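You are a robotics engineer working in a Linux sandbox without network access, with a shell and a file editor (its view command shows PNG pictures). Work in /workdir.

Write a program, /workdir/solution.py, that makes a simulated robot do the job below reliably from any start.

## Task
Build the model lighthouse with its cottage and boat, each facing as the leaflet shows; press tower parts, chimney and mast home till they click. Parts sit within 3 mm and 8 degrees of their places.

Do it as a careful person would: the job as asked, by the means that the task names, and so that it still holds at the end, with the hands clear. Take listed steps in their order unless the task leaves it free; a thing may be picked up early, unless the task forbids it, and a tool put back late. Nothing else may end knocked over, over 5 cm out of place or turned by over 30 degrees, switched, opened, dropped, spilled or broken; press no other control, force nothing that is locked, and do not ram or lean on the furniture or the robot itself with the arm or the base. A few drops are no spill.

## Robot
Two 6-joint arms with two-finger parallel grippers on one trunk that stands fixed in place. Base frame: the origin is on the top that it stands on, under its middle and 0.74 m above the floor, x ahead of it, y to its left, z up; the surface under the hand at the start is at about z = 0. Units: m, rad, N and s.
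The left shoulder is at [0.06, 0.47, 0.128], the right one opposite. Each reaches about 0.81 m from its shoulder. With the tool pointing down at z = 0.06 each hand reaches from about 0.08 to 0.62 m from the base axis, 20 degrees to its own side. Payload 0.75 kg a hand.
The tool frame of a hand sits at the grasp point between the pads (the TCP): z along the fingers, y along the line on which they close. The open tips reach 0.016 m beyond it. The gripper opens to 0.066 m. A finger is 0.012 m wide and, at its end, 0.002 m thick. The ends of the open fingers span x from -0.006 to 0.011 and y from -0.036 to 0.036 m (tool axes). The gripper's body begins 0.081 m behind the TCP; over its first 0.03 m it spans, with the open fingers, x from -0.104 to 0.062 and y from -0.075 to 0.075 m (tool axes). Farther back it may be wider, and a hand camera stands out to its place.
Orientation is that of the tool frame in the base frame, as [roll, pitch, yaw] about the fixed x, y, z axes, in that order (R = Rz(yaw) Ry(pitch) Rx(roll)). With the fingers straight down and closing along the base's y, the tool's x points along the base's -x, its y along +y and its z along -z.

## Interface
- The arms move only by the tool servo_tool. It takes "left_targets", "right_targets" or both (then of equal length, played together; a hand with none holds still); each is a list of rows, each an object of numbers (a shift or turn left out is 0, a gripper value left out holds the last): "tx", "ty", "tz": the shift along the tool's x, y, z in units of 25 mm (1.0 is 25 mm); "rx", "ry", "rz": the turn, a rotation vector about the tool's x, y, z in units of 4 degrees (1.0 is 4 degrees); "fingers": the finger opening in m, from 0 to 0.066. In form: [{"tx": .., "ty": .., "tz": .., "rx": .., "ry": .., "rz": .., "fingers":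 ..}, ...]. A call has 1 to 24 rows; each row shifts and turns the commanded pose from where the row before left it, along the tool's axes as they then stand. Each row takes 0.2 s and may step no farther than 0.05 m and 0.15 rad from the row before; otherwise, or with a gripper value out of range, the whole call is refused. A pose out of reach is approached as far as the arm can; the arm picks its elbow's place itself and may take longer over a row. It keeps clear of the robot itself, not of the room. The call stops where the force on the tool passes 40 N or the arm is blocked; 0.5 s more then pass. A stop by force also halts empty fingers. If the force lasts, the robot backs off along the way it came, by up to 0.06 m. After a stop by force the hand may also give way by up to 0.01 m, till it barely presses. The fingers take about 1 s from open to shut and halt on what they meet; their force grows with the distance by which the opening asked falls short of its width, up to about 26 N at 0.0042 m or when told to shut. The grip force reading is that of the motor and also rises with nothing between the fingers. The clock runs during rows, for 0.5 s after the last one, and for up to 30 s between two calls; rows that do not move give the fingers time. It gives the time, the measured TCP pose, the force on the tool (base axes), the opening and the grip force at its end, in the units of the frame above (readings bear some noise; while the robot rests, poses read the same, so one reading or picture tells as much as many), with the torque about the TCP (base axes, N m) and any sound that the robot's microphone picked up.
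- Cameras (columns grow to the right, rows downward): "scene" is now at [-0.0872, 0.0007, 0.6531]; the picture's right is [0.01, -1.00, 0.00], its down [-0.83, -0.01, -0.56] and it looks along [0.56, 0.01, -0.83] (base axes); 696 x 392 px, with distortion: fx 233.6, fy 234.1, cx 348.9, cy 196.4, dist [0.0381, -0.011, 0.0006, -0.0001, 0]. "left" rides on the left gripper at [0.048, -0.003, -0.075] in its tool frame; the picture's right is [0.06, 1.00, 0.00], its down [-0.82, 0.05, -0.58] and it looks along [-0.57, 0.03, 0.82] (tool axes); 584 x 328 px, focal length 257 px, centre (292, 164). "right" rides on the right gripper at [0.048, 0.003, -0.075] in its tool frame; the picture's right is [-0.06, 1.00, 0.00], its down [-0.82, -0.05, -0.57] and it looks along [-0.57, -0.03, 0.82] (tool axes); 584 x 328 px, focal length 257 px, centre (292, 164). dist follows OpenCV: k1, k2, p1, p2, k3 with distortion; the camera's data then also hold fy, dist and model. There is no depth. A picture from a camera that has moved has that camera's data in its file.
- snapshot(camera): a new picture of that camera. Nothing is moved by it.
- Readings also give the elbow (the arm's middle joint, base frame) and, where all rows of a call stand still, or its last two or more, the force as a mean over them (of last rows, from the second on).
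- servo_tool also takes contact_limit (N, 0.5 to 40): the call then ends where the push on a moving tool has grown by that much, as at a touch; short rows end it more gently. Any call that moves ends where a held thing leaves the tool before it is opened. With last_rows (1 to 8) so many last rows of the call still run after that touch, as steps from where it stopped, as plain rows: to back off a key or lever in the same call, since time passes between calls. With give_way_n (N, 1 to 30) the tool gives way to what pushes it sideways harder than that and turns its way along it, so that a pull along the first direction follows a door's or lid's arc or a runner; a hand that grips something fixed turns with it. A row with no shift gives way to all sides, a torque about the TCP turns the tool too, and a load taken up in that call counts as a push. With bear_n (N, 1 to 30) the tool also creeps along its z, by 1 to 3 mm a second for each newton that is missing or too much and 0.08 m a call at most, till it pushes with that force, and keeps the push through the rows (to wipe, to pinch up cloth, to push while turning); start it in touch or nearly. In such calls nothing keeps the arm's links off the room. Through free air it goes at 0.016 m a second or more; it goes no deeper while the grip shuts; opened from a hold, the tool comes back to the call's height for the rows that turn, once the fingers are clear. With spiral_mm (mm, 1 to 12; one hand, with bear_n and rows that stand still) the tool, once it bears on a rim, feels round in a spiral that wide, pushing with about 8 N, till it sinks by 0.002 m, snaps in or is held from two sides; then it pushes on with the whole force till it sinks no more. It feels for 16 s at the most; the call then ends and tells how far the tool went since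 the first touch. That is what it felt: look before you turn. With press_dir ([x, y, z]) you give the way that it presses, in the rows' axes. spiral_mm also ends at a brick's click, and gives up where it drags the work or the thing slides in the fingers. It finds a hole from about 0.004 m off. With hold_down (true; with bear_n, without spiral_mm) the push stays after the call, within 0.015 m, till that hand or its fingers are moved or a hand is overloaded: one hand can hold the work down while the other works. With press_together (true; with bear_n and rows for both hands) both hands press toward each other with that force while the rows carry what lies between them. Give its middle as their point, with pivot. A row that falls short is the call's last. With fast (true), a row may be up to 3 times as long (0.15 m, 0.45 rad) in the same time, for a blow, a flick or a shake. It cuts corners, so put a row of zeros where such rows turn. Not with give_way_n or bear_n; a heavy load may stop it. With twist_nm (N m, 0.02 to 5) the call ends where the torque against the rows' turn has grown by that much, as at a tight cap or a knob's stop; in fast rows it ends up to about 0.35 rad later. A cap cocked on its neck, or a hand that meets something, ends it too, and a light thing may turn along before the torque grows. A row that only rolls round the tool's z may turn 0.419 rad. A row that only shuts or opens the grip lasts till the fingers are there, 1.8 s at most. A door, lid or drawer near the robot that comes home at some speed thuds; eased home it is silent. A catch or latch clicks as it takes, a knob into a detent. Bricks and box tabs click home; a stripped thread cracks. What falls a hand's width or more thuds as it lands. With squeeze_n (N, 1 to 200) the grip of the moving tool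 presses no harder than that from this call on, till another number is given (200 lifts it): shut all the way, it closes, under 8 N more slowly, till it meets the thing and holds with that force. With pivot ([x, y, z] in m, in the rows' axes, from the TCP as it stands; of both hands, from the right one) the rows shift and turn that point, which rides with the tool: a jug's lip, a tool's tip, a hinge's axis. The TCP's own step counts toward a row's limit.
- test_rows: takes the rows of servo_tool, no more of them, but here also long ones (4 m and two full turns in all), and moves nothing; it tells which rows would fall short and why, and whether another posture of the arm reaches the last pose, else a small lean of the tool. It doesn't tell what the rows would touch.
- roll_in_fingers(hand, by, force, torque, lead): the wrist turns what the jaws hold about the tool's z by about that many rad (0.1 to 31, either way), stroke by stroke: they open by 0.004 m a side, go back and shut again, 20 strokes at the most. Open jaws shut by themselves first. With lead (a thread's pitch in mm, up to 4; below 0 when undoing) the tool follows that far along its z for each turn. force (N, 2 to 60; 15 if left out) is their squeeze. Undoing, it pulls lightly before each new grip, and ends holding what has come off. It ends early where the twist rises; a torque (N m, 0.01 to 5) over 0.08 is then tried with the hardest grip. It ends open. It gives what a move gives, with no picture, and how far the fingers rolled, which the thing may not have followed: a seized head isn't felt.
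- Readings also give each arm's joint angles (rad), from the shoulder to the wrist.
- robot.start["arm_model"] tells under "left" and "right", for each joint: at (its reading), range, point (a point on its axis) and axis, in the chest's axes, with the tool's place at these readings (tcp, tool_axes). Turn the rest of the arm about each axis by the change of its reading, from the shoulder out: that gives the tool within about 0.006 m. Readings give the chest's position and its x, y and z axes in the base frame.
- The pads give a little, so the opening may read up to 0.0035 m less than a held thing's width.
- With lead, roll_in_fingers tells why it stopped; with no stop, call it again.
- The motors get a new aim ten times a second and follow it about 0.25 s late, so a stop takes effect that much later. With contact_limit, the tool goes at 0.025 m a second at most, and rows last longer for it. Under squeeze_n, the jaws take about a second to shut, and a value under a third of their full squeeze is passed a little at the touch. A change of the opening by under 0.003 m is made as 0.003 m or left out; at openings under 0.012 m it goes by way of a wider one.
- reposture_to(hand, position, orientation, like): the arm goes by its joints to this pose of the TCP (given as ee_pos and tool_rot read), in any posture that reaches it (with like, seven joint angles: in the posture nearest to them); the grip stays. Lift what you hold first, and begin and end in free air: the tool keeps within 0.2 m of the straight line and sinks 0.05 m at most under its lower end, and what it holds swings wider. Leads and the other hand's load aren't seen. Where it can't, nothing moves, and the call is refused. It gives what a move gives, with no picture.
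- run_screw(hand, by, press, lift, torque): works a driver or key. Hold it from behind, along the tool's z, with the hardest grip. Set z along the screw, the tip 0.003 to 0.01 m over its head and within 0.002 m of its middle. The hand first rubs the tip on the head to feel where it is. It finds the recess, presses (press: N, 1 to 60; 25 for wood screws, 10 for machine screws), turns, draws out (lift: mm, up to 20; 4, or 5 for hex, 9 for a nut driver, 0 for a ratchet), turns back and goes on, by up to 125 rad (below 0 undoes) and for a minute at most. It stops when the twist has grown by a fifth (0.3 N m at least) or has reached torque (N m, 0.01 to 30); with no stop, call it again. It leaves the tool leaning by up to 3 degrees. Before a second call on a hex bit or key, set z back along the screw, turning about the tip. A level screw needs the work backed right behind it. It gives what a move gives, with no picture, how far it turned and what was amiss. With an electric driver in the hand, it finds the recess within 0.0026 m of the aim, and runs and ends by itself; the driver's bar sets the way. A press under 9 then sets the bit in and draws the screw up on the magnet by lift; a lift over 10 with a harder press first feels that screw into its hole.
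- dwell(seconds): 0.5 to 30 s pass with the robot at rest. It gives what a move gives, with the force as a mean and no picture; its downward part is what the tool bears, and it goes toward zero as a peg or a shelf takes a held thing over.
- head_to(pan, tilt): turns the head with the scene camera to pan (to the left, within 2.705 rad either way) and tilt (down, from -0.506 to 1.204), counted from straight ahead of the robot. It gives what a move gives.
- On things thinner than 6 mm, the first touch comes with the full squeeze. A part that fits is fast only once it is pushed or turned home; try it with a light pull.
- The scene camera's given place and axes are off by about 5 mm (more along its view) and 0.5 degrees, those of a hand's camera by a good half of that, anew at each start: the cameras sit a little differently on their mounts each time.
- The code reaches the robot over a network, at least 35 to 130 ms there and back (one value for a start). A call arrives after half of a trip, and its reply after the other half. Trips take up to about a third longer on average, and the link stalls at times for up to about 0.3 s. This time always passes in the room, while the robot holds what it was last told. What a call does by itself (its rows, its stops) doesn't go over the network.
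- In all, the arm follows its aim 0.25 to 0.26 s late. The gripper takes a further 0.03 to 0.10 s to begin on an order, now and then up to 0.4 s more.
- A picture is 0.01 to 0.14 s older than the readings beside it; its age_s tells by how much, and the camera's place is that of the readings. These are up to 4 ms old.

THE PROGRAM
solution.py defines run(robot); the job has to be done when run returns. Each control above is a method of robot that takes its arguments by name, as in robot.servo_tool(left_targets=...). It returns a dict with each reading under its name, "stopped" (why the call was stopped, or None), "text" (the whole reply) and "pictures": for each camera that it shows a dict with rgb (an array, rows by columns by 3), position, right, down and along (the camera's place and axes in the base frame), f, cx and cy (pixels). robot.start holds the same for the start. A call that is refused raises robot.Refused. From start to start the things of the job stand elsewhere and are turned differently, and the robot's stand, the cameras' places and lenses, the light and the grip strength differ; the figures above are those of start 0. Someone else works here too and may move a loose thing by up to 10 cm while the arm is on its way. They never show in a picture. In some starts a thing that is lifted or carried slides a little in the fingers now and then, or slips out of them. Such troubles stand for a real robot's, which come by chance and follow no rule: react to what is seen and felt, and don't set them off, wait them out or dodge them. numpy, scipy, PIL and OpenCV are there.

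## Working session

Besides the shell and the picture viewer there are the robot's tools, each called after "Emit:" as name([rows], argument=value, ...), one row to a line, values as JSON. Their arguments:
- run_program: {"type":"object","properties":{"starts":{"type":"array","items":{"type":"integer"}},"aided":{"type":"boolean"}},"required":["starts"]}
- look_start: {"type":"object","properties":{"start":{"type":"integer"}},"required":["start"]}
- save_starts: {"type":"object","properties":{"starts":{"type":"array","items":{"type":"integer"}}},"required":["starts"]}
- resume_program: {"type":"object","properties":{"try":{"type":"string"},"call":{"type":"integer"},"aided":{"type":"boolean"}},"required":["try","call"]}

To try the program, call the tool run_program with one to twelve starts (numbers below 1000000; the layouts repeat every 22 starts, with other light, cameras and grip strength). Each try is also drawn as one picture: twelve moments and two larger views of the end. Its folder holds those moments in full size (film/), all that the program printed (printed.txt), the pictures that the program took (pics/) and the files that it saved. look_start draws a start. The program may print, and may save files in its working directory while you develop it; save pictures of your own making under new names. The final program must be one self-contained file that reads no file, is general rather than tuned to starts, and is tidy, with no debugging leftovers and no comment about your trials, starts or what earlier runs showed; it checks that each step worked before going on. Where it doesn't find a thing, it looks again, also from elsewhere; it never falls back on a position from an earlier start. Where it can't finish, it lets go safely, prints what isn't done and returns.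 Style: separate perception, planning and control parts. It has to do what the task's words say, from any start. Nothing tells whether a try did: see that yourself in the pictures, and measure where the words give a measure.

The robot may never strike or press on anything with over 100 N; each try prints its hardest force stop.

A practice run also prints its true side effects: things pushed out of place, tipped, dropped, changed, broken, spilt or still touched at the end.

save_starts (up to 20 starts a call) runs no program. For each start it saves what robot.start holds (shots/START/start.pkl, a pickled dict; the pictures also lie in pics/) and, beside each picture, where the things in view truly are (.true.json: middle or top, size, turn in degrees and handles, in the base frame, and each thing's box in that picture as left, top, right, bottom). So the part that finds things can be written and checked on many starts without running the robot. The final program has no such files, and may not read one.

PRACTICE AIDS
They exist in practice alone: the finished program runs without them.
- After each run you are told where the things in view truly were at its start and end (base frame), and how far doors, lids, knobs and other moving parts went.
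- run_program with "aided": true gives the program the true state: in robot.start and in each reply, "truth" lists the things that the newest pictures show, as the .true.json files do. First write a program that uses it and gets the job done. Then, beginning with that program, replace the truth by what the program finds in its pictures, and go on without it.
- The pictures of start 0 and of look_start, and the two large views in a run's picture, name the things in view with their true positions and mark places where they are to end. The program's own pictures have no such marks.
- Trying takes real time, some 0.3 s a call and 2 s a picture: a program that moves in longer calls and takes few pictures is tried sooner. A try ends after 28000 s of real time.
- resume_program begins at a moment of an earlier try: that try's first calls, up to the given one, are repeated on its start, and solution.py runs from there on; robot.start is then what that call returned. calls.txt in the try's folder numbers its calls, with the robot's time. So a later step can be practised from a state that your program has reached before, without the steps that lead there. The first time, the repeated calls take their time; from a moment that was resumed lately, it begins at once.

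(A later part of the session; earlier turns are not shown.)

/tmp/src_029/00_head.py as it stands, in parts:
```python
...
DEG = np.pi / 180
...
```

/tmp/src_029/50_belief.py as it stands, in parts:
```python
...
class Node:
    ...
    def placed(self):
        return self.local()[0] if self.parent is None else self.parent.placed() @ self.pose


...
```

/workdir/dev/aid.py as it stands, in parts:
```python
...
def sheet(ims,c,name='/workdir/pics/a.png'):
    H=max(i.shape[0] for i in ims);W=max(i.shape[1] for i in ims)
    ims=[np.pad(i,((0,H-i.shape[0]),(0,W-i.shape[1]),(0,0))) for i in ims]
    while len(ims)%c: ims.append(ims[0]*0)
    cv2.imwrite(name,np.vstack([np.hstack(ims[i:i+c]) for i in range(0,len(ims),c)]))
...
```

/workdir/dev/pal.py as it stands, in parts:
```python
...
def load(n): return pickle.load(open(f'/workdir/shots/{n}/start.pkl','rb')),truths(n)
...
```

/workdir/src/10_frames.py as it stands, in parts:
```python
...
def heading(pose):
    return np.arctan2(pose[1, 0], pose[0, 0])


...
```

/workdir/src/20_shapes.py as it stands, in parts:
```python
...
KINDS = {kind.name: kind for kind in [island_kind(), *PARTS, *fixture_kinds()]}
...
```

```bash
cd /workdir; cp -r src /tmp/src_032; cat dev/sm.py | head -50; python3 dev/sm.py 032_start8 | cut -c1-170
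```

```text
"""one line per move. usage: sm.py runglob [-q: only moves with trouble]"""
import sys,glob,re
quiet='-q' in sys.argv
for d in [d for a in sys.argv[1:] if a[0]!='-' for d in sorted(glob.glob('/workdir/runs/'+a+'*'))]:
    L=open(d+'/log.txt').read().split('\n'); print('#',d.split('/')[-1]); rows=[]; cur=None; low=False
    def ab(s):
        for a,b in(('wide red ring','wrr'),('wide white ring','wwr'),('narrow red ring','nrr'),('narrow white ring','nwr')): s=s.replace(a,b)
        return s
    for l in map(ab,L):
        t=l.split()
        if not t: continue
        if t[0]=='==':
            if t[2] in('fit','set_down') and cur and cur['k']=='pick': cur['s']+=' > %s%s'%('' if t[2]=='fit' else 'DOWN ',t[8]); cur['k']=t[2]; continue
            cur=dict(k=t[2],s='%s '%t[1]+(' '.join([t[3],t[4][0].upper()+t[8]]+[t[5]]*(t[5]!='exact')) if t[2]=='pick' else ' '.join(t[2:4] if t[2]=='examine' else t[2:9])),x='',tries=0,press=0,q=1,bad=False); rows.append(cur)
        elif cur is None: continue
        elif t[0]=='TROUBLE': cur['x']+=' [T%s %s]'%(t[1],' '.join(t[2:])[:70]); cur['bad']=True
        elif t[0]=='REFUSED': cur['x']+=' [REF %s]'%' '.join(t[1:])[:70]; cur['bad']=True
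        elif t[0]=='!!':
            if 'stopped' not in l: cur['x']+=' '+''.join(t[2:])[:20]
        elif t[0]=='sits':
            if not ' True ' in l: cur['x']+=' NOSIT'+l[l.index('['):]; cur['bad']=True
        elif t[0]=='examined': cur['x']+=' '+' '.join(t[1:]); cur['bad']|=t[1]!='True'
        elif t[0]=='recognised': cur['x']+=' '+t[1]
        elif t[0]=='facings': cur['x']+=' m'+t[-1]
        elif t[0]=='look':
            for n,q in re.findall(r'([a-z]+) (\d\.\d\d!?)',l.split('err')[0]):
                if float(q.rstrip('!'))<.4: cur['x']+=' %s@%s:%s'%(n,t[1],q[1:])
        elif t[0]=='Traceback': cur['x']+=' EXC '+[x for x in L if x.strip()][-1][:100]; cur['bad']=True
        elif t[0]=='accept': cur['x']+=' '+' '.join(t[1:]).replace(' owed 0','')
        if len(t)>1 and t[0].isdigit():
            if t[1][:5]=='lower' and not low: cur['tries']+=1
            if t[1][:5]=='press': cur['press']=max(cur['press'],int(t[1][5:]))
            low=t[1][:5]=='lower'
    for r in rows:
        if not quiet or r['bad'] or r['tries']>2: print(' ',r['s'],('x%d p%d'%(r['tries'],r['press']))*(r['k']=='fit' or r['press']>0),r['x'][:400])
# 032_start8
  2 survey_table   ft@16:.01
  38 examine foot   0.80 m537 True err[0.3 -2.9 0.5] yaw -1 tilt 0/0
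  41 foot R35 > 35 x1 p9  foot@75:.30 foot@79:.27 snap
  93 inspect foot   False [-0.0 0.0 -0.0 | 0.0 -0.0 -0.0] [-0.0 0.0 -0.0 | 0.0 -0.0 -0.0]
  93 wrr R35 > 35 x1 p12  glass@97:.29 glass@100:.36 snap
  148 inspect wrr   False [0.0 -0.0 -0.0 | 0.0 -0.0 0.0] [0.0 -0.0 -0.0 | 0.0 -0.0 0.0]
  148 wwr R40 > 40 x1 p21  snap
  208 inspect wwr   False [0.0 0.0 -0.0 | 0.0 -0.0 -0.0] [0.0 0.0 -0.0 | 0.0 -0.0 -0.0]
  208 nrr R40   glass@212:.24! [T212 the glass isn't where it was]
  212 back off  
  213 search ['glass']  
  221 examine glass   0.64 True err[0.1 -3.0 0.1] tilt 0/0
  224 examine nrr   0.78 True err[0.5 -2.2 -0.0] tilt 0/0
  227 nrr R50 > 51 x1 p0  glass@232:.27 glass@235:.33
  277 inspect nrr   True [-0.2 0.6 1.2 | 0.3 -0.7 0.0]
  287 press again nrr  
  287 nrr R51 top x1 p6  snap
  319 inspect nrr   True [0.0 -0.0 -0.0 | 0.0 -0.0 -0.0] [0.0 -0.0 -0.0 | 0.0 -0.0 -0.0]
  319 nwr R45 > 45 x1 p0 
  366 inspect nwr   True [-0.3 -0.1 1.2 | -0.3 -0.8 0.1]
  375 press again nwr  
  375 nwr R50 top x1 p12  snap
  408 inspect nwr   True [0.0 -0.0 -0.0 | 0.0 -0.0 0.0] [0.0 -0.0 -0.0 | 0.0 -0.0 0.0]
  408 gallery R45   glass@413:.17! [T413 the glass isn't where it was]
  413 back off  
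  414 search ['glass']  
  421 examine glass   0.58 0.50 True err[0.6 -2.8 -0.2] tilt 0/0
  428 examine gallery   0.72 True err[1.3 -3.0 -0.1] tilt 0/0
  431 gallery R55   glass@436:.12! [T436 the glass isn't where it was]
  436 back off  
  437 search ['glass']  
  444 examine glass   0.58 0.50 True err[0.6 -3.0 -0.4] tilt 0/0
  451 examine gallery   0.73 True err[1.4 -3.1 -0.1] tilt 0/0
  454 gallery R45   glass@459:.16! [T459 the glass isn't where it was]
  459 back off  
  460 search ['glass']  
  467 examine glass   0.58 0.50 True err[0.6 -3.0 -0.5] tilt 0/0
  474 examine gallery   0.74 True err[1.4 -3.3 -0.2] tilt 0/0
  477 gallery R55   glass@482:.13! [T482 the glass isn't where it was]
  482 back off  
  483 search ['glass']  
  490 examine glass   0.58 0.51 True err[0.8 -3.1 -0.6] tilt 0/0
  497 examine gallery   0.73 True err[1.6 -3.4 -0.3] tilt 0/0
  500 gallery R45   glass@505:.16! [T505 the glass isn't where it was]
  505 back off  
  506 search ['glass']  
  513 examine glass   0.59 0.51 True err[0.7 -3.4 -0.5] tilt 0/0
  520 examine gallery   0.73 True err[1.6 -3.5 -0.5] tilt 0/0
  523 gallery R-45 > -45 x1 p0  glass@527:.34 glass@530:.32 glass@534:.31
  569 inspect gallery   True [0.1 0.2 1.7 | 0.2 -0.9 -0.0]
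  578 press again gallery  
  578 gallery R-55 top x1 p18  snap
  615 inspect gallery   True [0.0 -0.0 -0.0 | 0.0 0.0 0.0] [0.0 -0.0 -0.0 | 0.0 0.0 0.0]
  615 beacon R50 > DOWN -52   holde@623:.20 glass@644:.28 dome@644:.26 holde@644:.06!
  664 examine beacon   0.42 0.70 True err[0.8 1.2 -0.5] tilt 90/90
  673 beacon R-40   glass@677:.39 holde@677:.16! glass@680:.30 glass@684:.27 glass@689:.21! [T689 the glass isn't where it was]
  689 back off  
  696 search ['glass']   dome@701:.25!
  701 examine dome   0.87 True err[0.1 -0.2 -0.7] tilt 0/0
  708 examine glass   0.51 0.51 True err[0.8 -1.5 -0.7] tilt 0/0
  715 examine beacon   0.42 0.68 True err[1.2 -0.2 -0.4] tilt 90/90
  722 beacon R-30 > 60 x1 p0  glass@735:.37 glass@740:.28
  770 inspect beacon   True [-0.2 -0.2 -0.6 | -0.1 -1.6 -0.0] [-0.2 -0.2 -0.6 | -0.1 -1.6 -0.0]
  779 glass R55   glass@785:.39 glass@788:.24! [T788 the glass isn't where it was]
  788 back off  
  795 search ['glass']  
  799 examine glass   0.60 0.49 True err[0.7 -2.6 -0.6] tilt 0/0
  806 glass R55   glass@814:.25! [T814 the glass isn't where it was]
  814 back off  
  821 search ['glass']  
  825 examine glass   0.61 True err[0.3 -1.6 -0.5] tilt 0/0
  828 glass R55   glass@835:.23! [T835 the glass isn't where it was]
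  835 back off  
  842 search ['glass']  
  846 examine glass   0.61 True err[0.4 -1.7 -0.6] tilt 0/0
  849 glass R-50 > -50 x1 p0 
  898 inspect glass   beaco@903:.00! True [-0.0 0.1 1.6 | -0.2 -0.8 -0.0]
  908 press again glass  
  908 glass R-55 x0 p18  snap
  946 inspect glass   False [0.0 -0.0 -0.0 | -0.0 0.0 -0.0] [0.0 -0.0 -0.0 | -0.0 0.0 -0.0]
  946 dome R50 > 50 x1 p0  pop,pop snap,snap
  993 inspect dome   glass@997:.35 True [-0.1 -0.1 1.2 | -0.6 0.2 -0.0]
  1002 press again dome  
  1002 dome R55 x0 p15  snap
  1036 inspect dome   False [0.0 -0.0 -0.0 | -0.0 0.0 0.0] [0.0 -0.0 -0.0 | -0.0 0.0 0.0]
  1036 examine cottage   0.75 m1907 True err[-2.2 1.8 -1.0] yaw 1 tilt 0/0
  1041 cottage L15 > DOWN 15  
  1089 examine cottage   0.80 m2850 True err[-3.2 2.8 -0.7] yaw 0 tilt 0/0
  1092 cottage L45 > 45 x1 p9  foot@1122:.04 cotta@1127:.29 cotta@1130:.28 foot@1130:.09
  1142 inspect cottage   True [-0.5 -1.0 -0.0 | 0.2 -0.1 -0.7] [-0.5 -1.0 -0.0 | 0.2 -0.1 -0.7]
  1153 examine roof   0.75 m7610 True err[-2.2 1.4 -1.1] yaw 1 tilt 0/0
  1158 roof L15 > DOWN 15  
  1209 examine roof   0.80 m6979 True err[-0.9 1.3 -0.5] yaw 0 tilt 0/0
  1213 roof L45 > 44 x1 p9 
  1267 inspect roof   True [-0.1 0.3 0.3 | -0.1 0.0 0.9] [-0.1 0.3 0.3 | -0.1 0.0 0.9]
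  1276 examine chimney   0.85 0.87 True err[-0.9 0.8 -1.4] tilt 90/90
  1284 chimney L-30 > 60 x1 p30 
  1349 inspect chimney   True [0.5 0.2 1.4 | 0.7 -0.1 0.0]
  1358 press again chimney  
  1358 chimney R21 top x1 p39 
  1401 inspect chimney   wwr@1405:.09 True [0.6 -0.0 1.7 | 1.4 -1.4 -0.0] [0.6 -0.0 1.7 | 1.4 -1.4 -0.0] owed 1
  1408 press again chimney  
  1408 chimney R20 x0 p30  [0.0 -0.0 -0.0 | 0.0 -0.0 0.0] owed 1
  1447 press again chimney  
  1447 chimney R20 top x1 p36  [0.0 -0.0 -0.0 | -0.0 -0.0 0.0] owed 1
  1486 examine boat   0.78 m6089 True err[-1.3 1.9 -1.0] yaw -0 tilt 0/0
  1491 boat L-10 > -10 x1 p9 
  1543 inspect boat   True [-2.3 0.8 0.4 | 0.9 -0.4 0.5] [-2.3 0.8 0.4 | 0.9 -0.4 0.5]
  1555 wheelhouse L20 > 19 x1 p9 
  1608 inspect wheelhouse   True [0.1 -0.2 -0.0 | -0.7 -0.8 0.0] [0.1 -0.2 -0.0 | -0.7 -0.8 0.0]
  1618 mast L25 > 24 x1 p18  snap
  1678 inspect mast   False [0.0 -0.0 -0.0 | 0.0 0.0 -0.0] [0.0 -0.0 -0.0 | 0.0 0.0 -0.0]
  1678 review  
```

```bash
cd /workdir && cat dev/t16.py; cat dev/lib.py; sed -n 1,60p runs/032_start6/log.txt | cut -c1-200
```

```text
from t17 import *
def chain(w,k,seat):
    th=w.things[k.name]; out=''
    for i in range(6):
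        m=plan_move(w,th); out+='*'*(m.thing is not th)+(m.side[0].upper() if m.hold.exact else m.side[0])+"'"*(m.hold.exact and m.hold.cost>0)
        if i==0: q=w.tools[m.side].joints_for(m.source@m.hold.tool); out='(%d e%.2f)'%(lean_of(m.source@m.hold.tool),q[2])*bool(q[2]<.7)+out
        if m.final: return out,m
        w.put(m.thing.name,m.thing.kind,m.target,spread(MM,DEG))
    raise Trouble
for n in map(int,sys.argv[1:]):
    w,T=setup(n); out=[]
    for k in PARTS:
        seat=seat_of(w,k)
        if k.name in T and (os.environ.get('ALL') or PARTS.index(k)>8):
            t=time.time()
            try:
                c,m=chain(w,k,seat); q=w.tools[m.side].joints_for(m.target@m.hold.tool)
                out.append('%s %s%d'%(k.name[:4]+k.name[-8:-5]*(' ' in k.name),c,round(lean_of(m.target@m.hold.tool)))+' e%.2f'%q[2]*bool(q[2]<.7)+' r%.1f'%q[3]*bool(abs(q[3])>1)+' %.0fs'%(time.time()-t)*(time.time()-t>9))
            except Trouble as e: out.append(k.name+' FAIL')
        w.belief.attach(w.put(k.name,k,seat,spread(MM,DEG)),w.things[k.on],spread(0,0))
    print(n,' | '.join(out),flush=True)
"""loads src/*.py for offline work"""
import sys,glob,pickle,json,time,os
for _f in sorted(glob.glob('/workdir/src/*.py')): exec(compile(open(_f).read(),_f,'exec'))
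exec(compile(open('/workdir/dev/aid.py').read(),'/workdir/dev/aid.py','exec'))
== 2 survey_table
    6 travel e[-3.2 0.4 3.9] lag -6 -16 -4 4 -5 -7 F 6 -1 4 op 66.0 
    8 travel e[-2.4 -0.7 3.9] lag 0 -22 2 -1 -12 1 F 10 -0 8 op 66.0 
    12 travel e[-0.5 -1.4 0.1] lag 2 -5 -16 3 0 -3 F -11 8 -4 op 66.0 
  look 13 l islan 0.84 
    15 travel e[0.2 1.3 -0.1] lag 2 -9 -11 -2 1 6 F -6 12 -3 op 66.0 
  look 16 l islan 0.78 ft 0.89 st 0.45 
    18 travel e[-3.4 1.7 -0.1] lag 0 -26 -6 -3 -3 4 F -4 3 -6 op 66.0 
  look 19 l ft 0.88 st 0.15 
    22 travel e[0.8 -0.5 -0.5] lag -2 -31 -1 3 -2 -1 F 13 1 2 op 66.0 
  look 23 l ft 0.89 islan 0.84 st 0.79 
    25 travel e[1.1 1.5 0.2] lag 2 -14 0 1 -12 1 F -20 1 -7 op 66.0 
  look 26 l st 0.22! 
    28 travel e[-1.4 0.3 -1.1] lag 0 -11 -6 3 -4 -2 F -11 -1 -3 op 66.0 
  look 29 l st 0.00! 
    31 travel e[-2.3 0.8 3.9] lag 4 -18 -3 -7 -2 9 F 10 2 7 op 66.0 
    34 travel e[0.1 -0.8 -1.9] lag 1 -15 -4 -1 -3 -1 F 6 7 5 op 66.0 
  look 35 r islan 0.86 ft 0.94 st 0.14! 
    37 travel e[-0.3 -0.9 -2.6] lag 1 -30 -9 -3 -3 -2 F 4 9 -0 op 66.0 
  look 38 r islan 0.82 ft 0.93 st 0.26 
  identified chimney 0.74 wheelhouse 0.72 cottage 0.70 nrr 0.68 wwr 0.68 roof 0.67 mast 0.65 dome 0.63 wrr 0.63 nwr 0.60 beacon 0.57 foot 0.55 glass 0.54
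== 38 examine foot [ 0.445 -0.163  0.024]
    40 travel e[-0.6 -2.1 0.1] lag -4 -2 -11 -2 7 2 F -3 -5 1 op 66.0 
  look 41 r islan 0.86 dome 0.79 glass 0.35 nrr 0.79  err[0.3 -2.1 -3.6] yaw -10 tilt 0/0
  recognised 0.51 True
    43 travel e[0.6 0.7 0.8] lag 3 -29 0 -7 -3 -3 F 6 13 -0 op 66.0 
  look 44 r islan 0.78 dome 0.77 glass 0.00 nrr 0.80  err[0.0 -2.1 -3.4] yaw -30 tilt 0/0
  recognised 0.72 True
  facings best 0 margin -0
    46 travel e[-2.9 1.4 4.9] lag -3 -17 -13 2 -6 -4 F 2 1 -3 op 66.0 
    49 travel e[0.1 -2.5 2.9] lag 0 -6 -8 9 0 -6 F 3 -2 4 op 66.0 
  look 50 l dome 0.93 glass 0.84 nrr 0.83  err[-4.9 -0.6 1.2] yaw 50 tilt 0/1
  facings best 43 margin -0
    52 travel e[0.4 2.2 -8.0] lag 3 -39 -16 1 4 4 F 3 -2 -6 op 66.0 
  look 53 l islan 0.84 glass 0.46 nrr 0.84  err[-0.5 -1.6 -2.1] yaw -95 tilt 0/1
  facings best 0 margin -0
    55 travel e[0.4 0.1 -6.5] lag 2 -40 -1 -3 -3 3 F 14 -22 1 op 66.0 
  look 56 l islan 0.72 dome 0.90 glass 0.21! nrr 0.85  err[-0.2 -1.5 -2.0] yaw -95 tilt 0/1
  facings best 0 margin -0
  examined True  err[-0.2 -1.4 -1.9] yaw -95 tilt 0/1
== 56 examine glass [ 0.436 -0.272  0.019]
    59 travel e[-4.3 1.8 3.0] lag 0 -19 0 -5 -4 4 F 6 -0 2 op 66.0 
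    61 travel e[0.4 -0.1 2.3] lag 2 0 -1 -3 -5 0 F 2 2 4 op 66.0 
  look 62 r nrr 0.83 foot 0.70 wrr 0.86  err[1.4 -37.4 -3.9] tilt 0/0
  recognised 0.42 False
    64 travel e[-1.2 -0.7 0.1] lag 3 -1 -16 1 -3 0 F -6 -5 -1 op 66.0 
  look 65 r nrr 0.84 foot 0.77 wrr 0.81 
  recognised 0.49 True
  examined True  err[-3.1 -3.6 0.3] tilt 0/1
== 65 search ['gallery', 'boat']
    67 travel e[-2.8 1.7 0.1] lag -7 -1 -16 9 2 -7 F -8 2 -7 op 66.0 
    69 travel e[-2.3 -0.5 0.4] lag 3 -1 -21 0 7 0 F -15 6 -4 op 66.0 
  look 70 l ft 0.94 mast 0.88 wheel 0.98  err[-3.1 -3.6 0.3] tilt 0/1
  identified 
    73 travel e[0.3 0.5 -1.3] lag 2 -12 -6 -3 -12 0 F -16 14 -3 op 66.0 
  look 74 l islan 0.88  err[-3.1 -3.6 0.3] tilt 0/1
  identified boat 0.31
== 74 examine boat [ 0.606 -0.061  0.013]
    77 travel e[-2.7 1.3 -8.3] lag 2 -38 -6 3 0 2 F 16 -14 1 op 66.0 
  look 78 l islan 0.82 wwr 0.74  err[50.3 -475.7 -4.0] yaw 163 tilt 0/0
```

```bash
cd /workdir && python3 dev/sm.py 032_start6 | cut -c1-150 | head -24; python3 dev/sm.py 032_start7 | cut -c1-150 | head -8; ls runs/032_start6/pics | head; cat dev/aid.py | head -60
```

```text
# 032_start6
  2 survey_table   st@19:.15 st@26:.22! st@29:.00! st@35:.14! st@38:.26
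  38 examine foot   glass@41:.35 0.51 glass@44:.00 0.72 m-0 m-0 m-0 glass@56:.21! m-0 True err[-0.2 -1.4 -1.9] yaw -95 tilt 0/1
  56 examine glass   0.42 0.49 True err[-3.1 -3.6 0.3] tilt 0/1
  65 search ['gallery', 'boat']  
  74 examine boat   0.42 0.42 False
  87 examine boat   0.76 m4783 True err[-0.0 0.5 -0.5] yaw 0 tilt 0/0
  93 examine gallery   0.42 st@100:.35 0.42 st@104:.03 False
  110 examine gallery   st@115:.08! 0.42 0.42 st@122:.11 False
  135 examine gallery   0.56 0.58 True err[-1.4 -1.7 -4.0] tilt 0/0 [T144 no arm can bring the foot to its place]
  144 examine foot   0.42 0.69 m-0 m-0 m-0 m-0 True err[-1.0 -0.5 -1.4] yaw -50 tilt 0/1 [T166 no arm can bring the foot to its place]
  166 examine foot   0.42 0.70 m-0 m-0 m-0 m-0 True err[-0.9 -0.8 -1.6] yaw -65 tilt 0/1 [T187 no arm can bring the foot to its place]
  187 examine foot   0.52 0.70 m-0 m-0 m-0 m-0 True err[-0.9 -0.7 -1.6] yaw 0 tilt 0/1 [T211 no arm can bring the foot to its place]
  211 examine foot   0.55 0.71 m-0 m-0 m-0 m-0 True err[-1.0 -0.7 -1.5] yaw -50 tilt 0/1 [T232 no arm can bring the foot to its place]
  232 examine foot   0.52 0.72 m-0 m-0 m-0 m-0 True err[-1.0 -0.7 -1.6] yaw 30 tilt 0/1 [T253 no arm can bring the foot to its place]
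  253 examine foot   0.52 0.72 m-0 m-0 m-0 m-0 True err[-1.1 -0.7 -1.5] yaw -60 tilt 0/1 [T274 no arm can bring the foot to its place]
  274 examine foot   0.53 0.72 m-0 m-0 m-0 m-0 True err[-1.2 -0.8 -1.5] yaw -65 tilt 0/1 [T295 no arm can bring the foot to its place]
  295 examine foot   0.51 0.72 m-0 m-0 m-0 m-0 True err[-1.1 -0.7 -1.4] yaw 20 tilt 0/1 [T316 no arm can bring the foot to its place]
  316 examine foot   0.52 0.73 m-0 m-0 m-0 m-0 True err[-1.3 -0.7 -1.3] yaw -85 tilt 0/1 [T337 no arm can bring the foot to its place]
  337 examine foot   0.51 0.72 m-0 m-0 m-0 m-0 True err[-1.3 -0.8 -1.4] yaw -75 tilt 0/1 [T358 no arm can bring the foot to its place]
  358 examine foot   0.51 0.72 m-0 m-0 m-0 m-0 True err[-1.3 -0.7 -1.3] yaw -85 tilt 0/1 [T379 no arm can bring the foot to its place]
  379 examine foot   0.52 0.73 m-0 m-0 m-0 m-0 True err[-1.3 -0.7 -1.3] yaw -85 tilt 0/1 [T400 no arm can bring the foot to its place]
  400 examine foot   0.50 0.72 m-0 m-0 m-0 m-0 True err[-1.4 -0.7 -1.2] yaw -75 tilt 0/1 [T421 no arm can bring the foot to its place]
  421 examine foot   0.50 0.73 m-0 m-0 m-0 m-0 True err[-1.4 -0.8 -1.3] yaw -85 tilt 0/1 [T442 no arm can bring the foot to its place]
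# 032_start7
  2 survey_table   st@16:.29 st@31:.27 st@38:.34
  38 examine gallery   0.64 True err[1.2 1.6 0.4] tilt 0/0
  42 examine foot   st@45:.27 0.81 m-0 0.72 True err[-7.0 1.6 -18.6] yaw -74 tilt 0/179 [T49 no arm can bring the foot to its place]
  49 examine foot   0.66 m302 True err[0.7 0.4 1.3] yaw -1 tilt 0/0
  52 foot R20 > 20 x1 p24  snap
  108 inspect foot   False [-0.0 -0.0 0.0 | 0.0 -0.0 -0.0] [-0.0 -0.0 0.0 | 0.0 -0.0 -0.0]
  108 wrr R25 > 25 x1 p21  holde@112:.36 holde@115:.26 holde@119:.22! snap
000_left.json
000_left.png
000_right.json
000_right.png
000_scene.json
000_scene.png
004_scene.json
004_scene.png
012_scene.json
012_scene.png
np.set_printoptions(suppress=True, precision=3, linewidth=190)
TRUE={'model island':'island','tower foot':'foot','wide red tower ring':'wide red ring','wide white tower ring':'wide white ring','narrow red tower ring':'narrow red ring','narrow white tower ring':'narrow white ring',
 'tower gallery':'gallery','model beacon':'beacon','lantern glass':'glass','lantern dome':'dome','model cottage':'cottage','cottage roof':'roof','model chimney':'chimney','model fishing boat':'boat','wheelhouse':'wheelhouse','model mast':'mast',
 'first lighthouse tray':'right tray','second lighthouse tray':'left tray','lighthouse leaflet':'leaflet'}
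def true_pose(t):
    c=np.array(t['centre'])
    if t['tilt']>45:
        R=turn(2,t['yaw']*DEG)@turn(0,np.pi/2); return frame(c-R[:,2]*t['size'][2]/2,R)
    return frame([c[0],c[1],t['foot_top_z'][0]],turn(2,t['yaw']*DEG))
def draw(view,bodies,ks=None,s=2,crop=None,rot=True,gamma=.8):
    im=cv2.resize((255*(view.image[...,::-1]/255)**gamma).clip(0,255).astype('u1'),None,fx=s,fy=s,interpolation=cv2.INTER_CUBIC)
    for k in (range(len(bodies)) if ks is None else ks):
        o=view.outline([bodies[k]]+bodies[:k]+bodies[k+1:],250)
        if o is None: continue
        for p in (view.pixels(apply(bodies[k][1],o.points))+.5)*s-.5: cv2.circle(im,(int(round(p[0]*4)),int(round(p[1]*4))),3,(0,255,0),-1,cv2.LINE_AA,2)
    if crop is not None:
        x0,y0,w,h=crop; x0=int(np.clip(x0,0,view.size[0]-w)); y0=int(np.clip(y0,0,view.size[1]-h)); im=im[int(y0*s):int(y0*s)+int(h*s),int(x0*s):int(x0*s)+int(w*s)]
    return np.ascontiguousarray(im[::-1,::-1] if rot else im)
def sheet(ims,c,name='/workdir/pics/a.png'):
    H=max(i.shape[0] for i in ims);W=max(i.shape[1] for i in ims)
    ims=[np.pad(i,((0,H-i.shape[0]),(0,W-i.shape[1]),(0,0))) for i in ims]
    while len(ims)%c: ims.append(ims[0]*0)
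    cv2.imwrite(name,np.vstack([np.hstack(ims[i:i+c]) for i in range(0,len(ims),c)]))
def label(im,text):
    for k,t in enumerate(text.split('\n')): cv2.putText(im,t,(4,16+16*k),0,.5,(0,0,0),3,cv2.LINE_AA); cv2.putText(im,t,(4,16+16*k),0,.5,(0,255,255),1,cv2.LINE_AA)
    return im
def six(d): return '[%s | %s]'%(' '.join('%.1f'%v for v in d[:3]/MM),' '.join('%.1f'%v for v in d[3:]/DEG))
```

```bash
cd /workdir && cat src/58_search.py
```

```text
# ======================================================================================
# Perception: finding things whose place isn't known
# ======================================================================================

@dataclass(eq=False)
class Guess:
    kind: Kind
    pose: np.ndarray
    score: float
    level: bool = True    # it lies on level ground

    def doubt(self, shift, angle):
        return resting_doubt(self.kind, self.pose, shift, angle) if self.level else spread(shift + MM, angle)


def resting_doubt(kind, pose, shift, angle):
    """The covariance of a pose on level ground."""
    spins = kind.round and abs(pose[2, 2]) > 0.99
    return spread((shift, shift, 0.4 * MM), (0.15 * DEG, 0.15 * DEG, 0.1 * DEG if spins else angle))


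def orientations(kind, rest, step):
    """A resting pose turned all round, with the piece's middle over the origin."""
    rest = shifted(rest, -apply(rest, kind.mesh.middle) * (1, 1, 0))
    upright = abs(rest[2, 2]) > 0.99
    angles = [0] if kind.round and upright else np.arange(0, 360 / (kind.fold if upright else 1 + kind.reversible), step)
    return frame(rotation=turn(2, np.array(angles) * DEG)) @ rest


def sampled(view, mask, seen, materials):
    """For points in a camera's frame: how much they look like the materials, and how much that counts."""
    index = np.clip(np.rint(view.project(seen)), 0, view.size - 1).astype(int)
    weight = mask[index[..., 1], index[..., 0]] / np.maximum(norm(seen), 0.2) ** 2
    return view.likeness()[materials, index[..., 1], index[..., 0]], weight


def paint_scores(views, masks, mesh, pose, places):
    """How well the colours agree with a body in this pose, shifted to each of the places."""
    points, normals, paint = mesh.scatter(60)
    points, normals = apply(pose, points), normals @ pose[:3, :3].T
    total, weight = np.zeros(len(places)), np.full(len(places), 8.0)
    for view, mask in zip(views, masks):
        seen = apply(inverse(view.pose), places)[:, None] + points @ view.pose[:3, :3]
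        likeness, shown = sampled(view, mask, seen, paint)
        shown *= np.maximum(-(unit(seen) * (normals @ view.pose[:3, :3])).sum(-1), 0)
        total += (shown * likeness).sum(1)
        weight += shown.sum(1)
    return total / weight


def blob_scores(views, masks, mesh, middles):
    """How much a small body's main colour shows at these points, and how much around them."""
    main = np.bincount(mesh.paint, mesh.areas).argmax()
    ring = turn(2, np.arange(6) * 60 * DEG)[:, 0] * (1.2 * mesh.radius + 3 * MM)
    totals, weights = np.zeros((2, len(middles))), np.ones((2, len(middles)))
    for view, mask in zip(views, masks):
        seen = apply(inverse(view.pose), middles)
        likeness, shown = sampled(view, mask, seen, main)
        totals[0] += likeness * shown
        weights[0] += shown
        some = np.flatnonzero(shown)
        likeness, shown = sampled(view, mask, seen[some, None] + ring, main)
        totals[1, some] += (likeness * shown).sum(1)
        weights[1, some] += shown.sum(1)
    return totals / weights


def colour_peaks(world, views, masks, kind, poses, allowed, count):
    """The places on the ground where the colours suit a piece best, each as a score and the poses that suit it."""
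    mesh, small = kind.mesh, not kind.large
    places = ground_grid(np.clip(mesh.radius / 8, 2.5 * MM, 20 * MM))
    places = places[allowed(places)]
    around = np.zeros(len(places))
    if small:
        places[:, 2] = world.floor(places)
        within, around = blob_scores(views, masks, mesh, places + apply(poses[0], mesh.middle))
        order = np.argsort(around - within)[:1200]
        order = order[within[order] - around[order] > 0.1]
        places, around = places[order], around[order]
    if not len(places):
        return []
    scores, peaks = np.array([paint_scores(views, masks, mesh, pose, places) for pose in poses]) - 0.7 * around, []
    while len(peaks) < count and scores.max() > 0.15:
        near = norm(places - places[scores.max(0).argmax()]) < 0.8 * mesh.radius + 5 * MM
        local = np.where(near, scores, 0)
        best = [index for index in np.argsort(-local.max(1))[:8 if small else None] if local[index].max() > 0.75 * local.max()]
        peaks.append((local.max(), [shifted(poses[index], places[local[index].argmax()]) for index in best]))
        scores[:, near] = 0
    return peaks


def appraise(world, views, kind, poses, level):
    """Fits a piece from rough poses at one place, and judges it by edges and colours in all views."""
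    others, mesh = world.bodies(), kind.mesh
    outlines = [(view, view.outline([(mesh, poses[0])] + others)) for view in views]
    weights = {view: outline.share ** 2 * np.sqrt(len(outline.points) * outline.gap)
               for view, outline in outlines if outline is not None and outline.share > 0.25}
    ranked = sorted(weights, key=weights.get, reverse=True)[:3]
    guesses = [Guess(kind, pose, 0.0, level) for pose in poses]
    for rank, view in enumerate(ranked):
        for guess in guesses:
            bodies = [(mesh, guess.pose)] + others
            outline = view.outline(bodies)
            doubt = guess.doubt(3 * MM, 3 * DEG) if rank else guess.doubt(3 * MM + mesh.radius / 10, 9 * DEG)
            fit = None if outline is None else register(view, bodies, doubt, outline)
            if fit is not None:
                merit = fit.quality * np.sqrt(colour_match(view, [(mesh, fit.pose)] + others))
                guess.score += merit * weights[view] / sum(weights[view] for view in ranked)
                guess.pose = guess.pose if rank else fit.pose
        guesses = sorted(guesses, key=lambda guess: -guess.score)[:3]
    return guesses[0]


def guess_places(world, views, kind, resting, allowed, count=3, level=True):
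    """The best few explanations of the views by a piece in one of these resting poses."""
    grounds = ("tray", "island") if kind.on and kind.name in world.things else ("tray",)
    known = [apply(thing.placed(), thing.kind.mesh.hull) for thing in world.present() if thing.kind.name not in grounds]
    masks = [view.usable & ~view.cover(known) for view in views]
    peaks = [peak for rest in resting for peak in colour_peaks(world, views, masks, kind, orientations(kind, rest, 20), allowed, count)]
    guesses = [appraise(world, views, kind, poses, level) for _, poses in sorted(peaks, key=lambda peak: -peak[0])[:14]]
    return sorted(guesses, key=lambda guess: -guess.score)


def footprint(kind, pose):
    return cv2.convexHull(apply(pose, kind.mesh.hull)[:, :2].astype("f4") / MM)


def clashes(guess, thing):
    """Whether a guess takes up the ground that a known thing of its own sort stands on."""
    if thing.parent is not None or not (thing.kind.large if guess.kind.large else thing.kind.on):
        return False
    a, b = footprint(guess.kind, guess.pose), footprint(thing.kind, thing.placed())
    return cv2.intersectConvexConvex(a, b)[0] > 0.3 * min(cv2.contourArea(a), cv2.contourArea(b))


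def first_rests(kind):
    """How a piece is laid out at first: upright, and one that tips easily also on its side."""
    return [shifted(rests(kind)[0], UP * 3 * MM * (kind.stand == "holder"))] + rests(kind)[1:] * (kind.name == "chimney")


def enter(world, guess):
    return world.put(guess.kind.name, guess.kind, guess.pose, guess.doubt(2 * MM, 5 * DEG), world.things["island"])


def identify(world, views, resting, allowed, thresholds):
    """Enters the missing pieces that the views show, the clearest first. Gives them with their scores."""
    scores = {}
    for least in thresholds:
        guesses = [guess for kind in PARTS if not world.knows(kind.name)
                   for guess in guess_places(world, views, kind, resting(kind), lambda places: allowed(kind, places))]
        for guess in sorted(guesses, key=lambda guess: -guess.score):
            if guess.score > least and not world.knows(guess.kind.name) and not any(clashes(guess, thing) for thing in world.present()):
                scores[enter(world, guess)] = guess.score
    return scores


def recognise(world, views, thing, place):
    """Settles from close views how a piece lies at a place, trying the likely ways first. It is lost if it isn't there."""
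    kind, thing.lost, best = thing.kind, True, Guess(thing.kind, None, 0.42)
    ways = [(first_rests(kind), True), (rests(kind), True), (tumbles(kind), False)]
    for resting, level in ways if len(views) > 1 else ways[:1]:
        guesses = guess_places(world, views, kind, resting, lambda places: norm((places - place)[:, :2]) < 0.03, 2, level)
        if guesses and guesses[0].score > best.score + 0.03:
            best = guesses[0]
        if best.score > 0.68:
            break
    if best.pose is not None:
        enter(world, best)
    return best.score


def facings(world, views, thing):
    """The poses in which a piece shows much the same outline, and how well the colours in the views suit each."""
    kind, pose, others = thing.kind, thing.placed(), world.bodies(thing)
    poses = pose @ frame(rotation=turn(2, np.arange(kind.facings) * 2 * np.pi / kind.facings))
    scores = np.zeros(len(poses))
    for view in views:
        grids = [interior(view, [(kind.mesh, pose)] + others, 500) for pose in poses[[0, len(poses) // 2]]]
        pixels = np.vstack([grid[0] for grid in grids])
        if len(pixels) > 20:
            odds = np.log(np.array([likelihood(view.lookup(view.tones(), pixels), material) for material in range(len(MATERIALS))]) + 3)
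            odds[0] = odds[:3].max(0)
            paints = np.array([view.cast([(kind.mesh, pose)], pixels)[2] for pose in poses])
            scores += odds[paints, np.arange(len(pixels))].sum(1) * grids[0][2] / 2
    return poses, scores - scores.max()
```

```bash
cd /workdir && python3 - <<'E'
exec(open('/workdir/dev/lib.py').read())
ims=[cv2.imread('runs/032_start6/pics/012_scene.png')]+[cv2.imread('runs/032_start6/v%04d.jpg'%n) for n in (26,35,41,44,53)]
sheet([cv2.resize(i,(800,450)) for i in ims],2)
class Upk(pickle.Unpickler):
    def persistent_load(s,p):
        a,b=p.split(':'); return KINDS[b] if a=='kind' else None if a=='robot' else globals()[b]
w=Upk(open(sorted(glob.glob('runs/032_start6/ck*'))[0],'rb')).load().world
for n in('first tray','second tray','foot'): t=w.things[n]; print(n,t.placed()[:3,3],heading(t.placed())/DEG,t.lost,t.placed()[2,2])
start,L=pickle.load(open('runs/032_start6/log.pkl','rb'))
print([(t['name'],t['centre'],t['yaw'],t['size']) for t in start['truth'] if 'tray' in t['name']])
E
```

```text
first tray [ 0.521  0.331 -0.   ] -91.93249442909043 False 0.9999912168401556
second tray [0.916 0.443 0.   ] 90.07267936552557 False 0.999999695793403
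foot [ 0.446 -0.162  0.002] -25.53278151638317 False 0.9999574030715944
[]
```

View /workdir/pics/a.png

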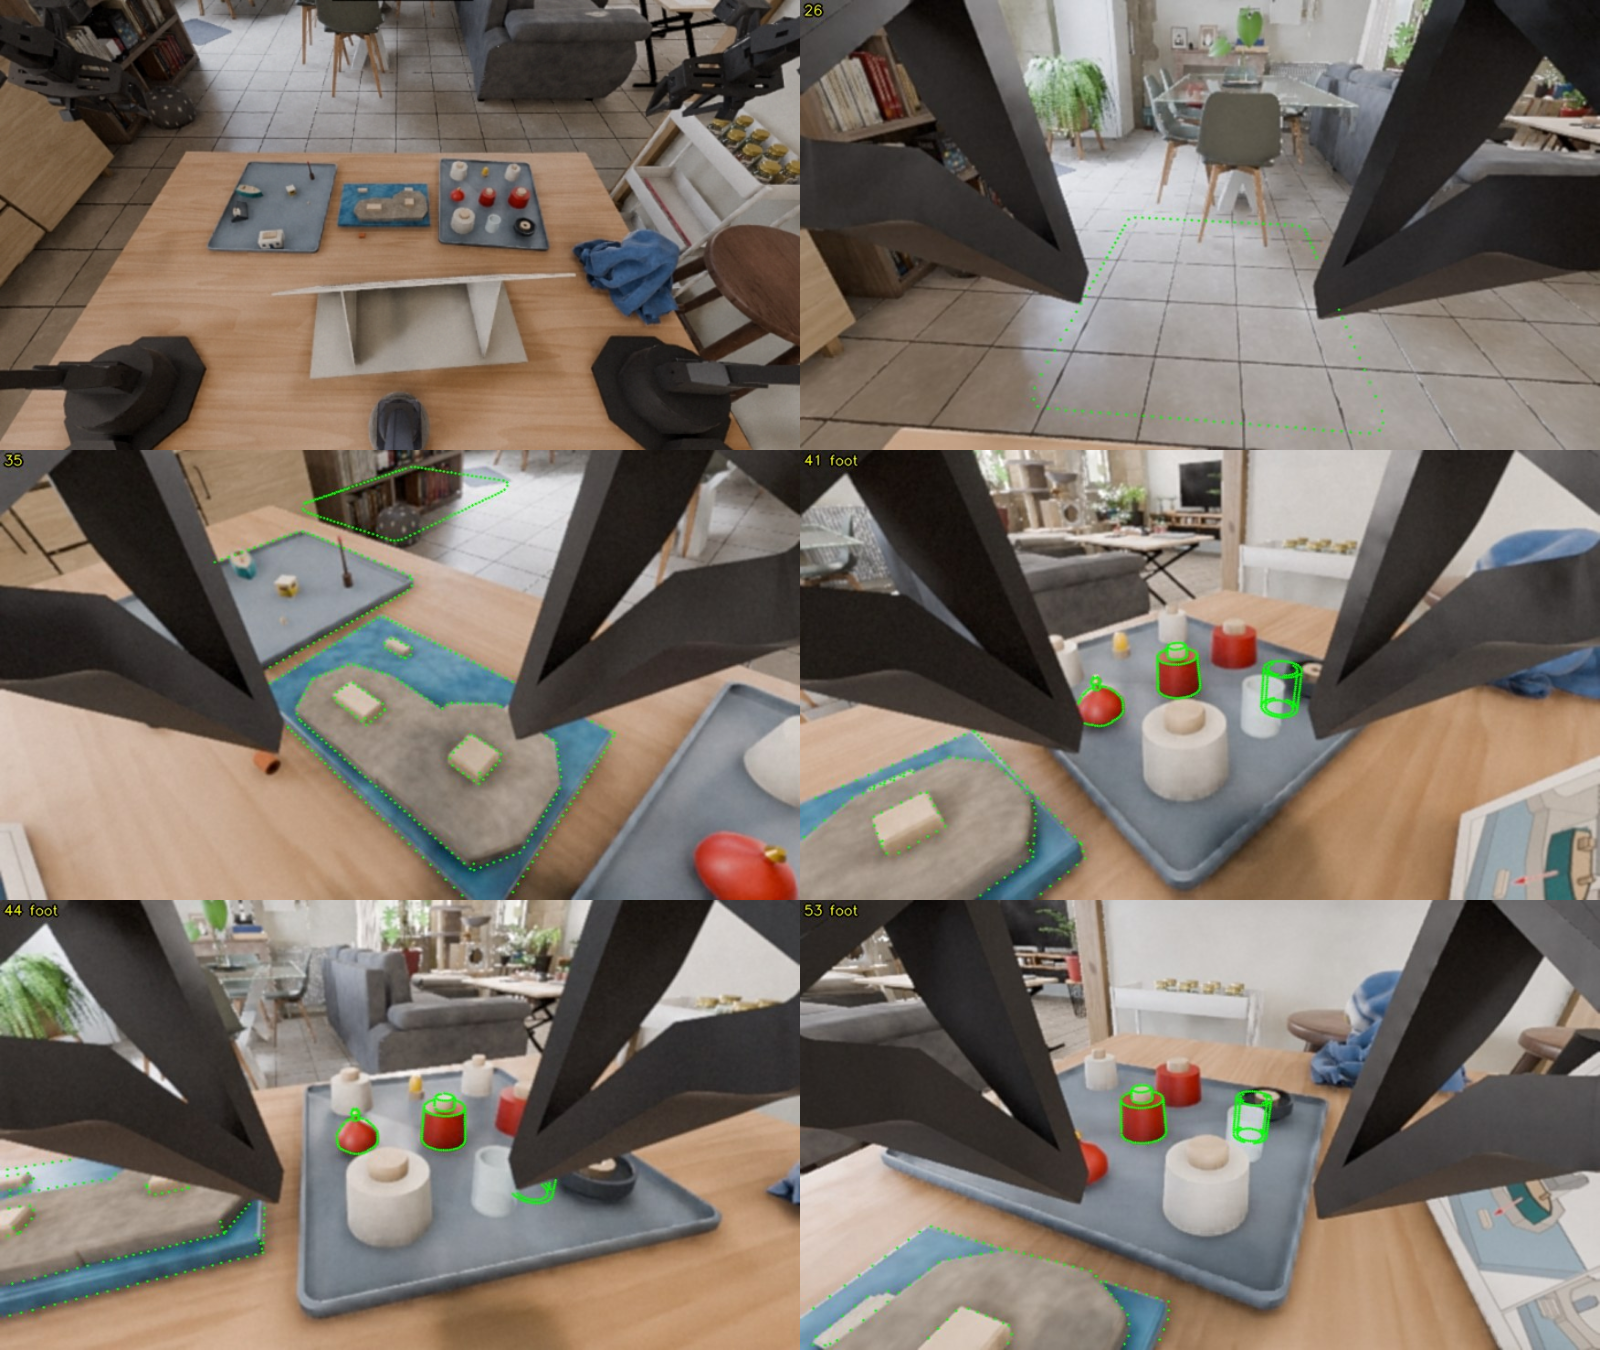

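```bash
cd /workdir && python3 - <<'E'
import pickle,glob
for d in sorted(glob.glob('runs/029*')+glob.glob('runs/032*')):
    start,L=pickle.load(open(d+'/log.pkl','rb'))
    T=[t for n,kw,r in L if r for t in r.get('truth') or [] if t['name']=='model chimney']
    G=[t for n,kw,r in L if r for t in r.get('truth') or [] if t['name']=='lantern glass']
    print(d,T[0]['tilt'],T[0]['yaw'],'->',T[-1]['tilt'],T[-1]['foot_top_z'],'glass',G[-1]['tilt'],G[-1]['foot_top_z'])
print(T[0])
E
for s in 0 7 9 10 11; do python3 dev/sm.py 032_start$s | grep chimney | cut -c1-140; done
python3 - <<'E'
exec(open('/workdir/dev/lib.py').read())
ims=[cv2.imread('runs/032_start8/v%04d.jpg'%n) for n in (212,413,436,788,814)]+[cv2.imread('runs/032_start7/v%04d.jpg'%n) for n in (49,)]
sheet([cv2.resize(i,(876,492)) for i in ims],2)
E
```

```text
runs/029_start1 90 103.0 -> 180 [0.088, 0.104] glass 0 [0.219, 0.257]
runs/029_start2 90 -142.0 -> 180 [0.087, 0.103] glass 0 [0.219, 0.257]
runs/029_start3 90 116.0 -> 90 [0.004, 0.017] glass 180 [0.004, 0.042]
runs/029_start5 90 -138.0 -> 180 [0.087, 0.103] glass 0 [0.219, 0.257]
runs/032_start0 90 -141.0 -> 0 [0.087, 0.103] glass 0 [0.219, 0.257]
runs/032_start10 90 156.0 -> 0 [0.087, 0.103] glass 0 [0.219, 0.257]
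runs/032_start11 90 80.0 -> 0 [0.087, 0.103] glass 0 [0.219, 0.257]
runs/032_start4 90 -155.0 -> 90 [0.0, 0.013] glass 0 [0.219, 0.257]
runs/032_start6 90 141.0 -> 90 [0.0, 0.013] glass 0 [0.004, 0.042]
runs/032_start7 90 106.0 -> 0 [0.087, 0.103] glass 0 [0.219, 0.257]
runs/032_start8 90 28.0 -> 180 [0.088, 0.104] glass 0 [0.219, 0.257]
runs/032_start9 90 -58.0 -> 0 [0.087, 0.103] glass 0 [0.219, 0.257]
{'name': 'model chimney', 'centre': [0.601, 0.11, 0.007], 'size': [0.013, 0.013, 0.016], 'yaw': -58.0, 'tilt': 90, 'foot_top_z': [0.0, 0.013]}
  851 examine chimney   0.78 0.84 True err[0.4 0.1 -1.2] tilt 90/90
  858 chimney L50 > -29 x10 p27 
  1021 inspect chimney   True [-0.5 0.5 0.4 | 0.4 -0.5 -0.0]
  1029 press again chimney  
  1029 chimney L30 top x1 p18  snap
  1066 inspect chimney   True [0.0 -0.0 0.0 | -0.0 -0.0 0.0] [0.0 -0.0 0.0 | -0.0 -0.0 0.0]
  997 examine chimney   0.61 0.77 True err[-2.3 -2.1 0.7] tilt 90/87
  1004 chimney L42 pinch > DOWN 43  
  1058 examine chimney   0.73 0.75 True err[-3.5 1.8 -0.8] tilt 90/90
  1065 chimney L-40 > 50 x1 p9  snap
  1123 inspect chimney   False [-0.0 -0.0 0.0 | -0.0 0.0 -0.0] [-0.0 -0.0 0.0 | -0.0 0.0 -0.0]
  1165 examine chimney   0.73 0.76 True err[1.7 -0.1 -1.2] tilt 90/90
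  1173 chimney L-35 > 55 x1 p12  snap
  1231 inspect chimney   False [-0.0 0.0 -0.0 | 0.0 0.0 -0.0] [-0.0 0.0 -0.0 | 0.0 0.0 -0.0]
  994 examine chimney   0.76 0.78 True err[1.2 -1.9 -1.2] tilt 90/90
  1000 chimney L50 pinch > DOWN 50  
  1046 examine chimney   0.67 0.72 True err[-1.7 -0.2 1.5] tilt 90/87
  1054 chimney L-47 > 40 x2 p18  snap
  1119 inspect chimney   False [-0.0 0.0 -0.0 | 0.0 0.0 -0.0] [-0.0 0.0 -0.0 | 0.0 0.0 -0.0]
  905 examine chimney   0.83 0.87 True err[0.8 1.4 -1.6] tilt 90/90
  912 chimney L-30 > 60 x1 p30 
  973 inspect chimney   True [-0.5 0.1 1.4 | -0.6 -0.4 0.0]
  980 press again chimney  
  980 chimney L26 top x1 p30  [T1013 stopped in row 1 (left hand): the force on the tool passed its limit a]
  1020 inspect chimney   True [0.1 -0.0 1.7 | -1.1 -0.3 0.0] [0.1 -0.0 1.7 | -1.1 -0.3 0.0] owed 1
  1027 press again chimney  
  1027 chimney L25 x0 p18  snap [-0.0 0.0 0.0 | 0.0 0.0 -0.0]
```

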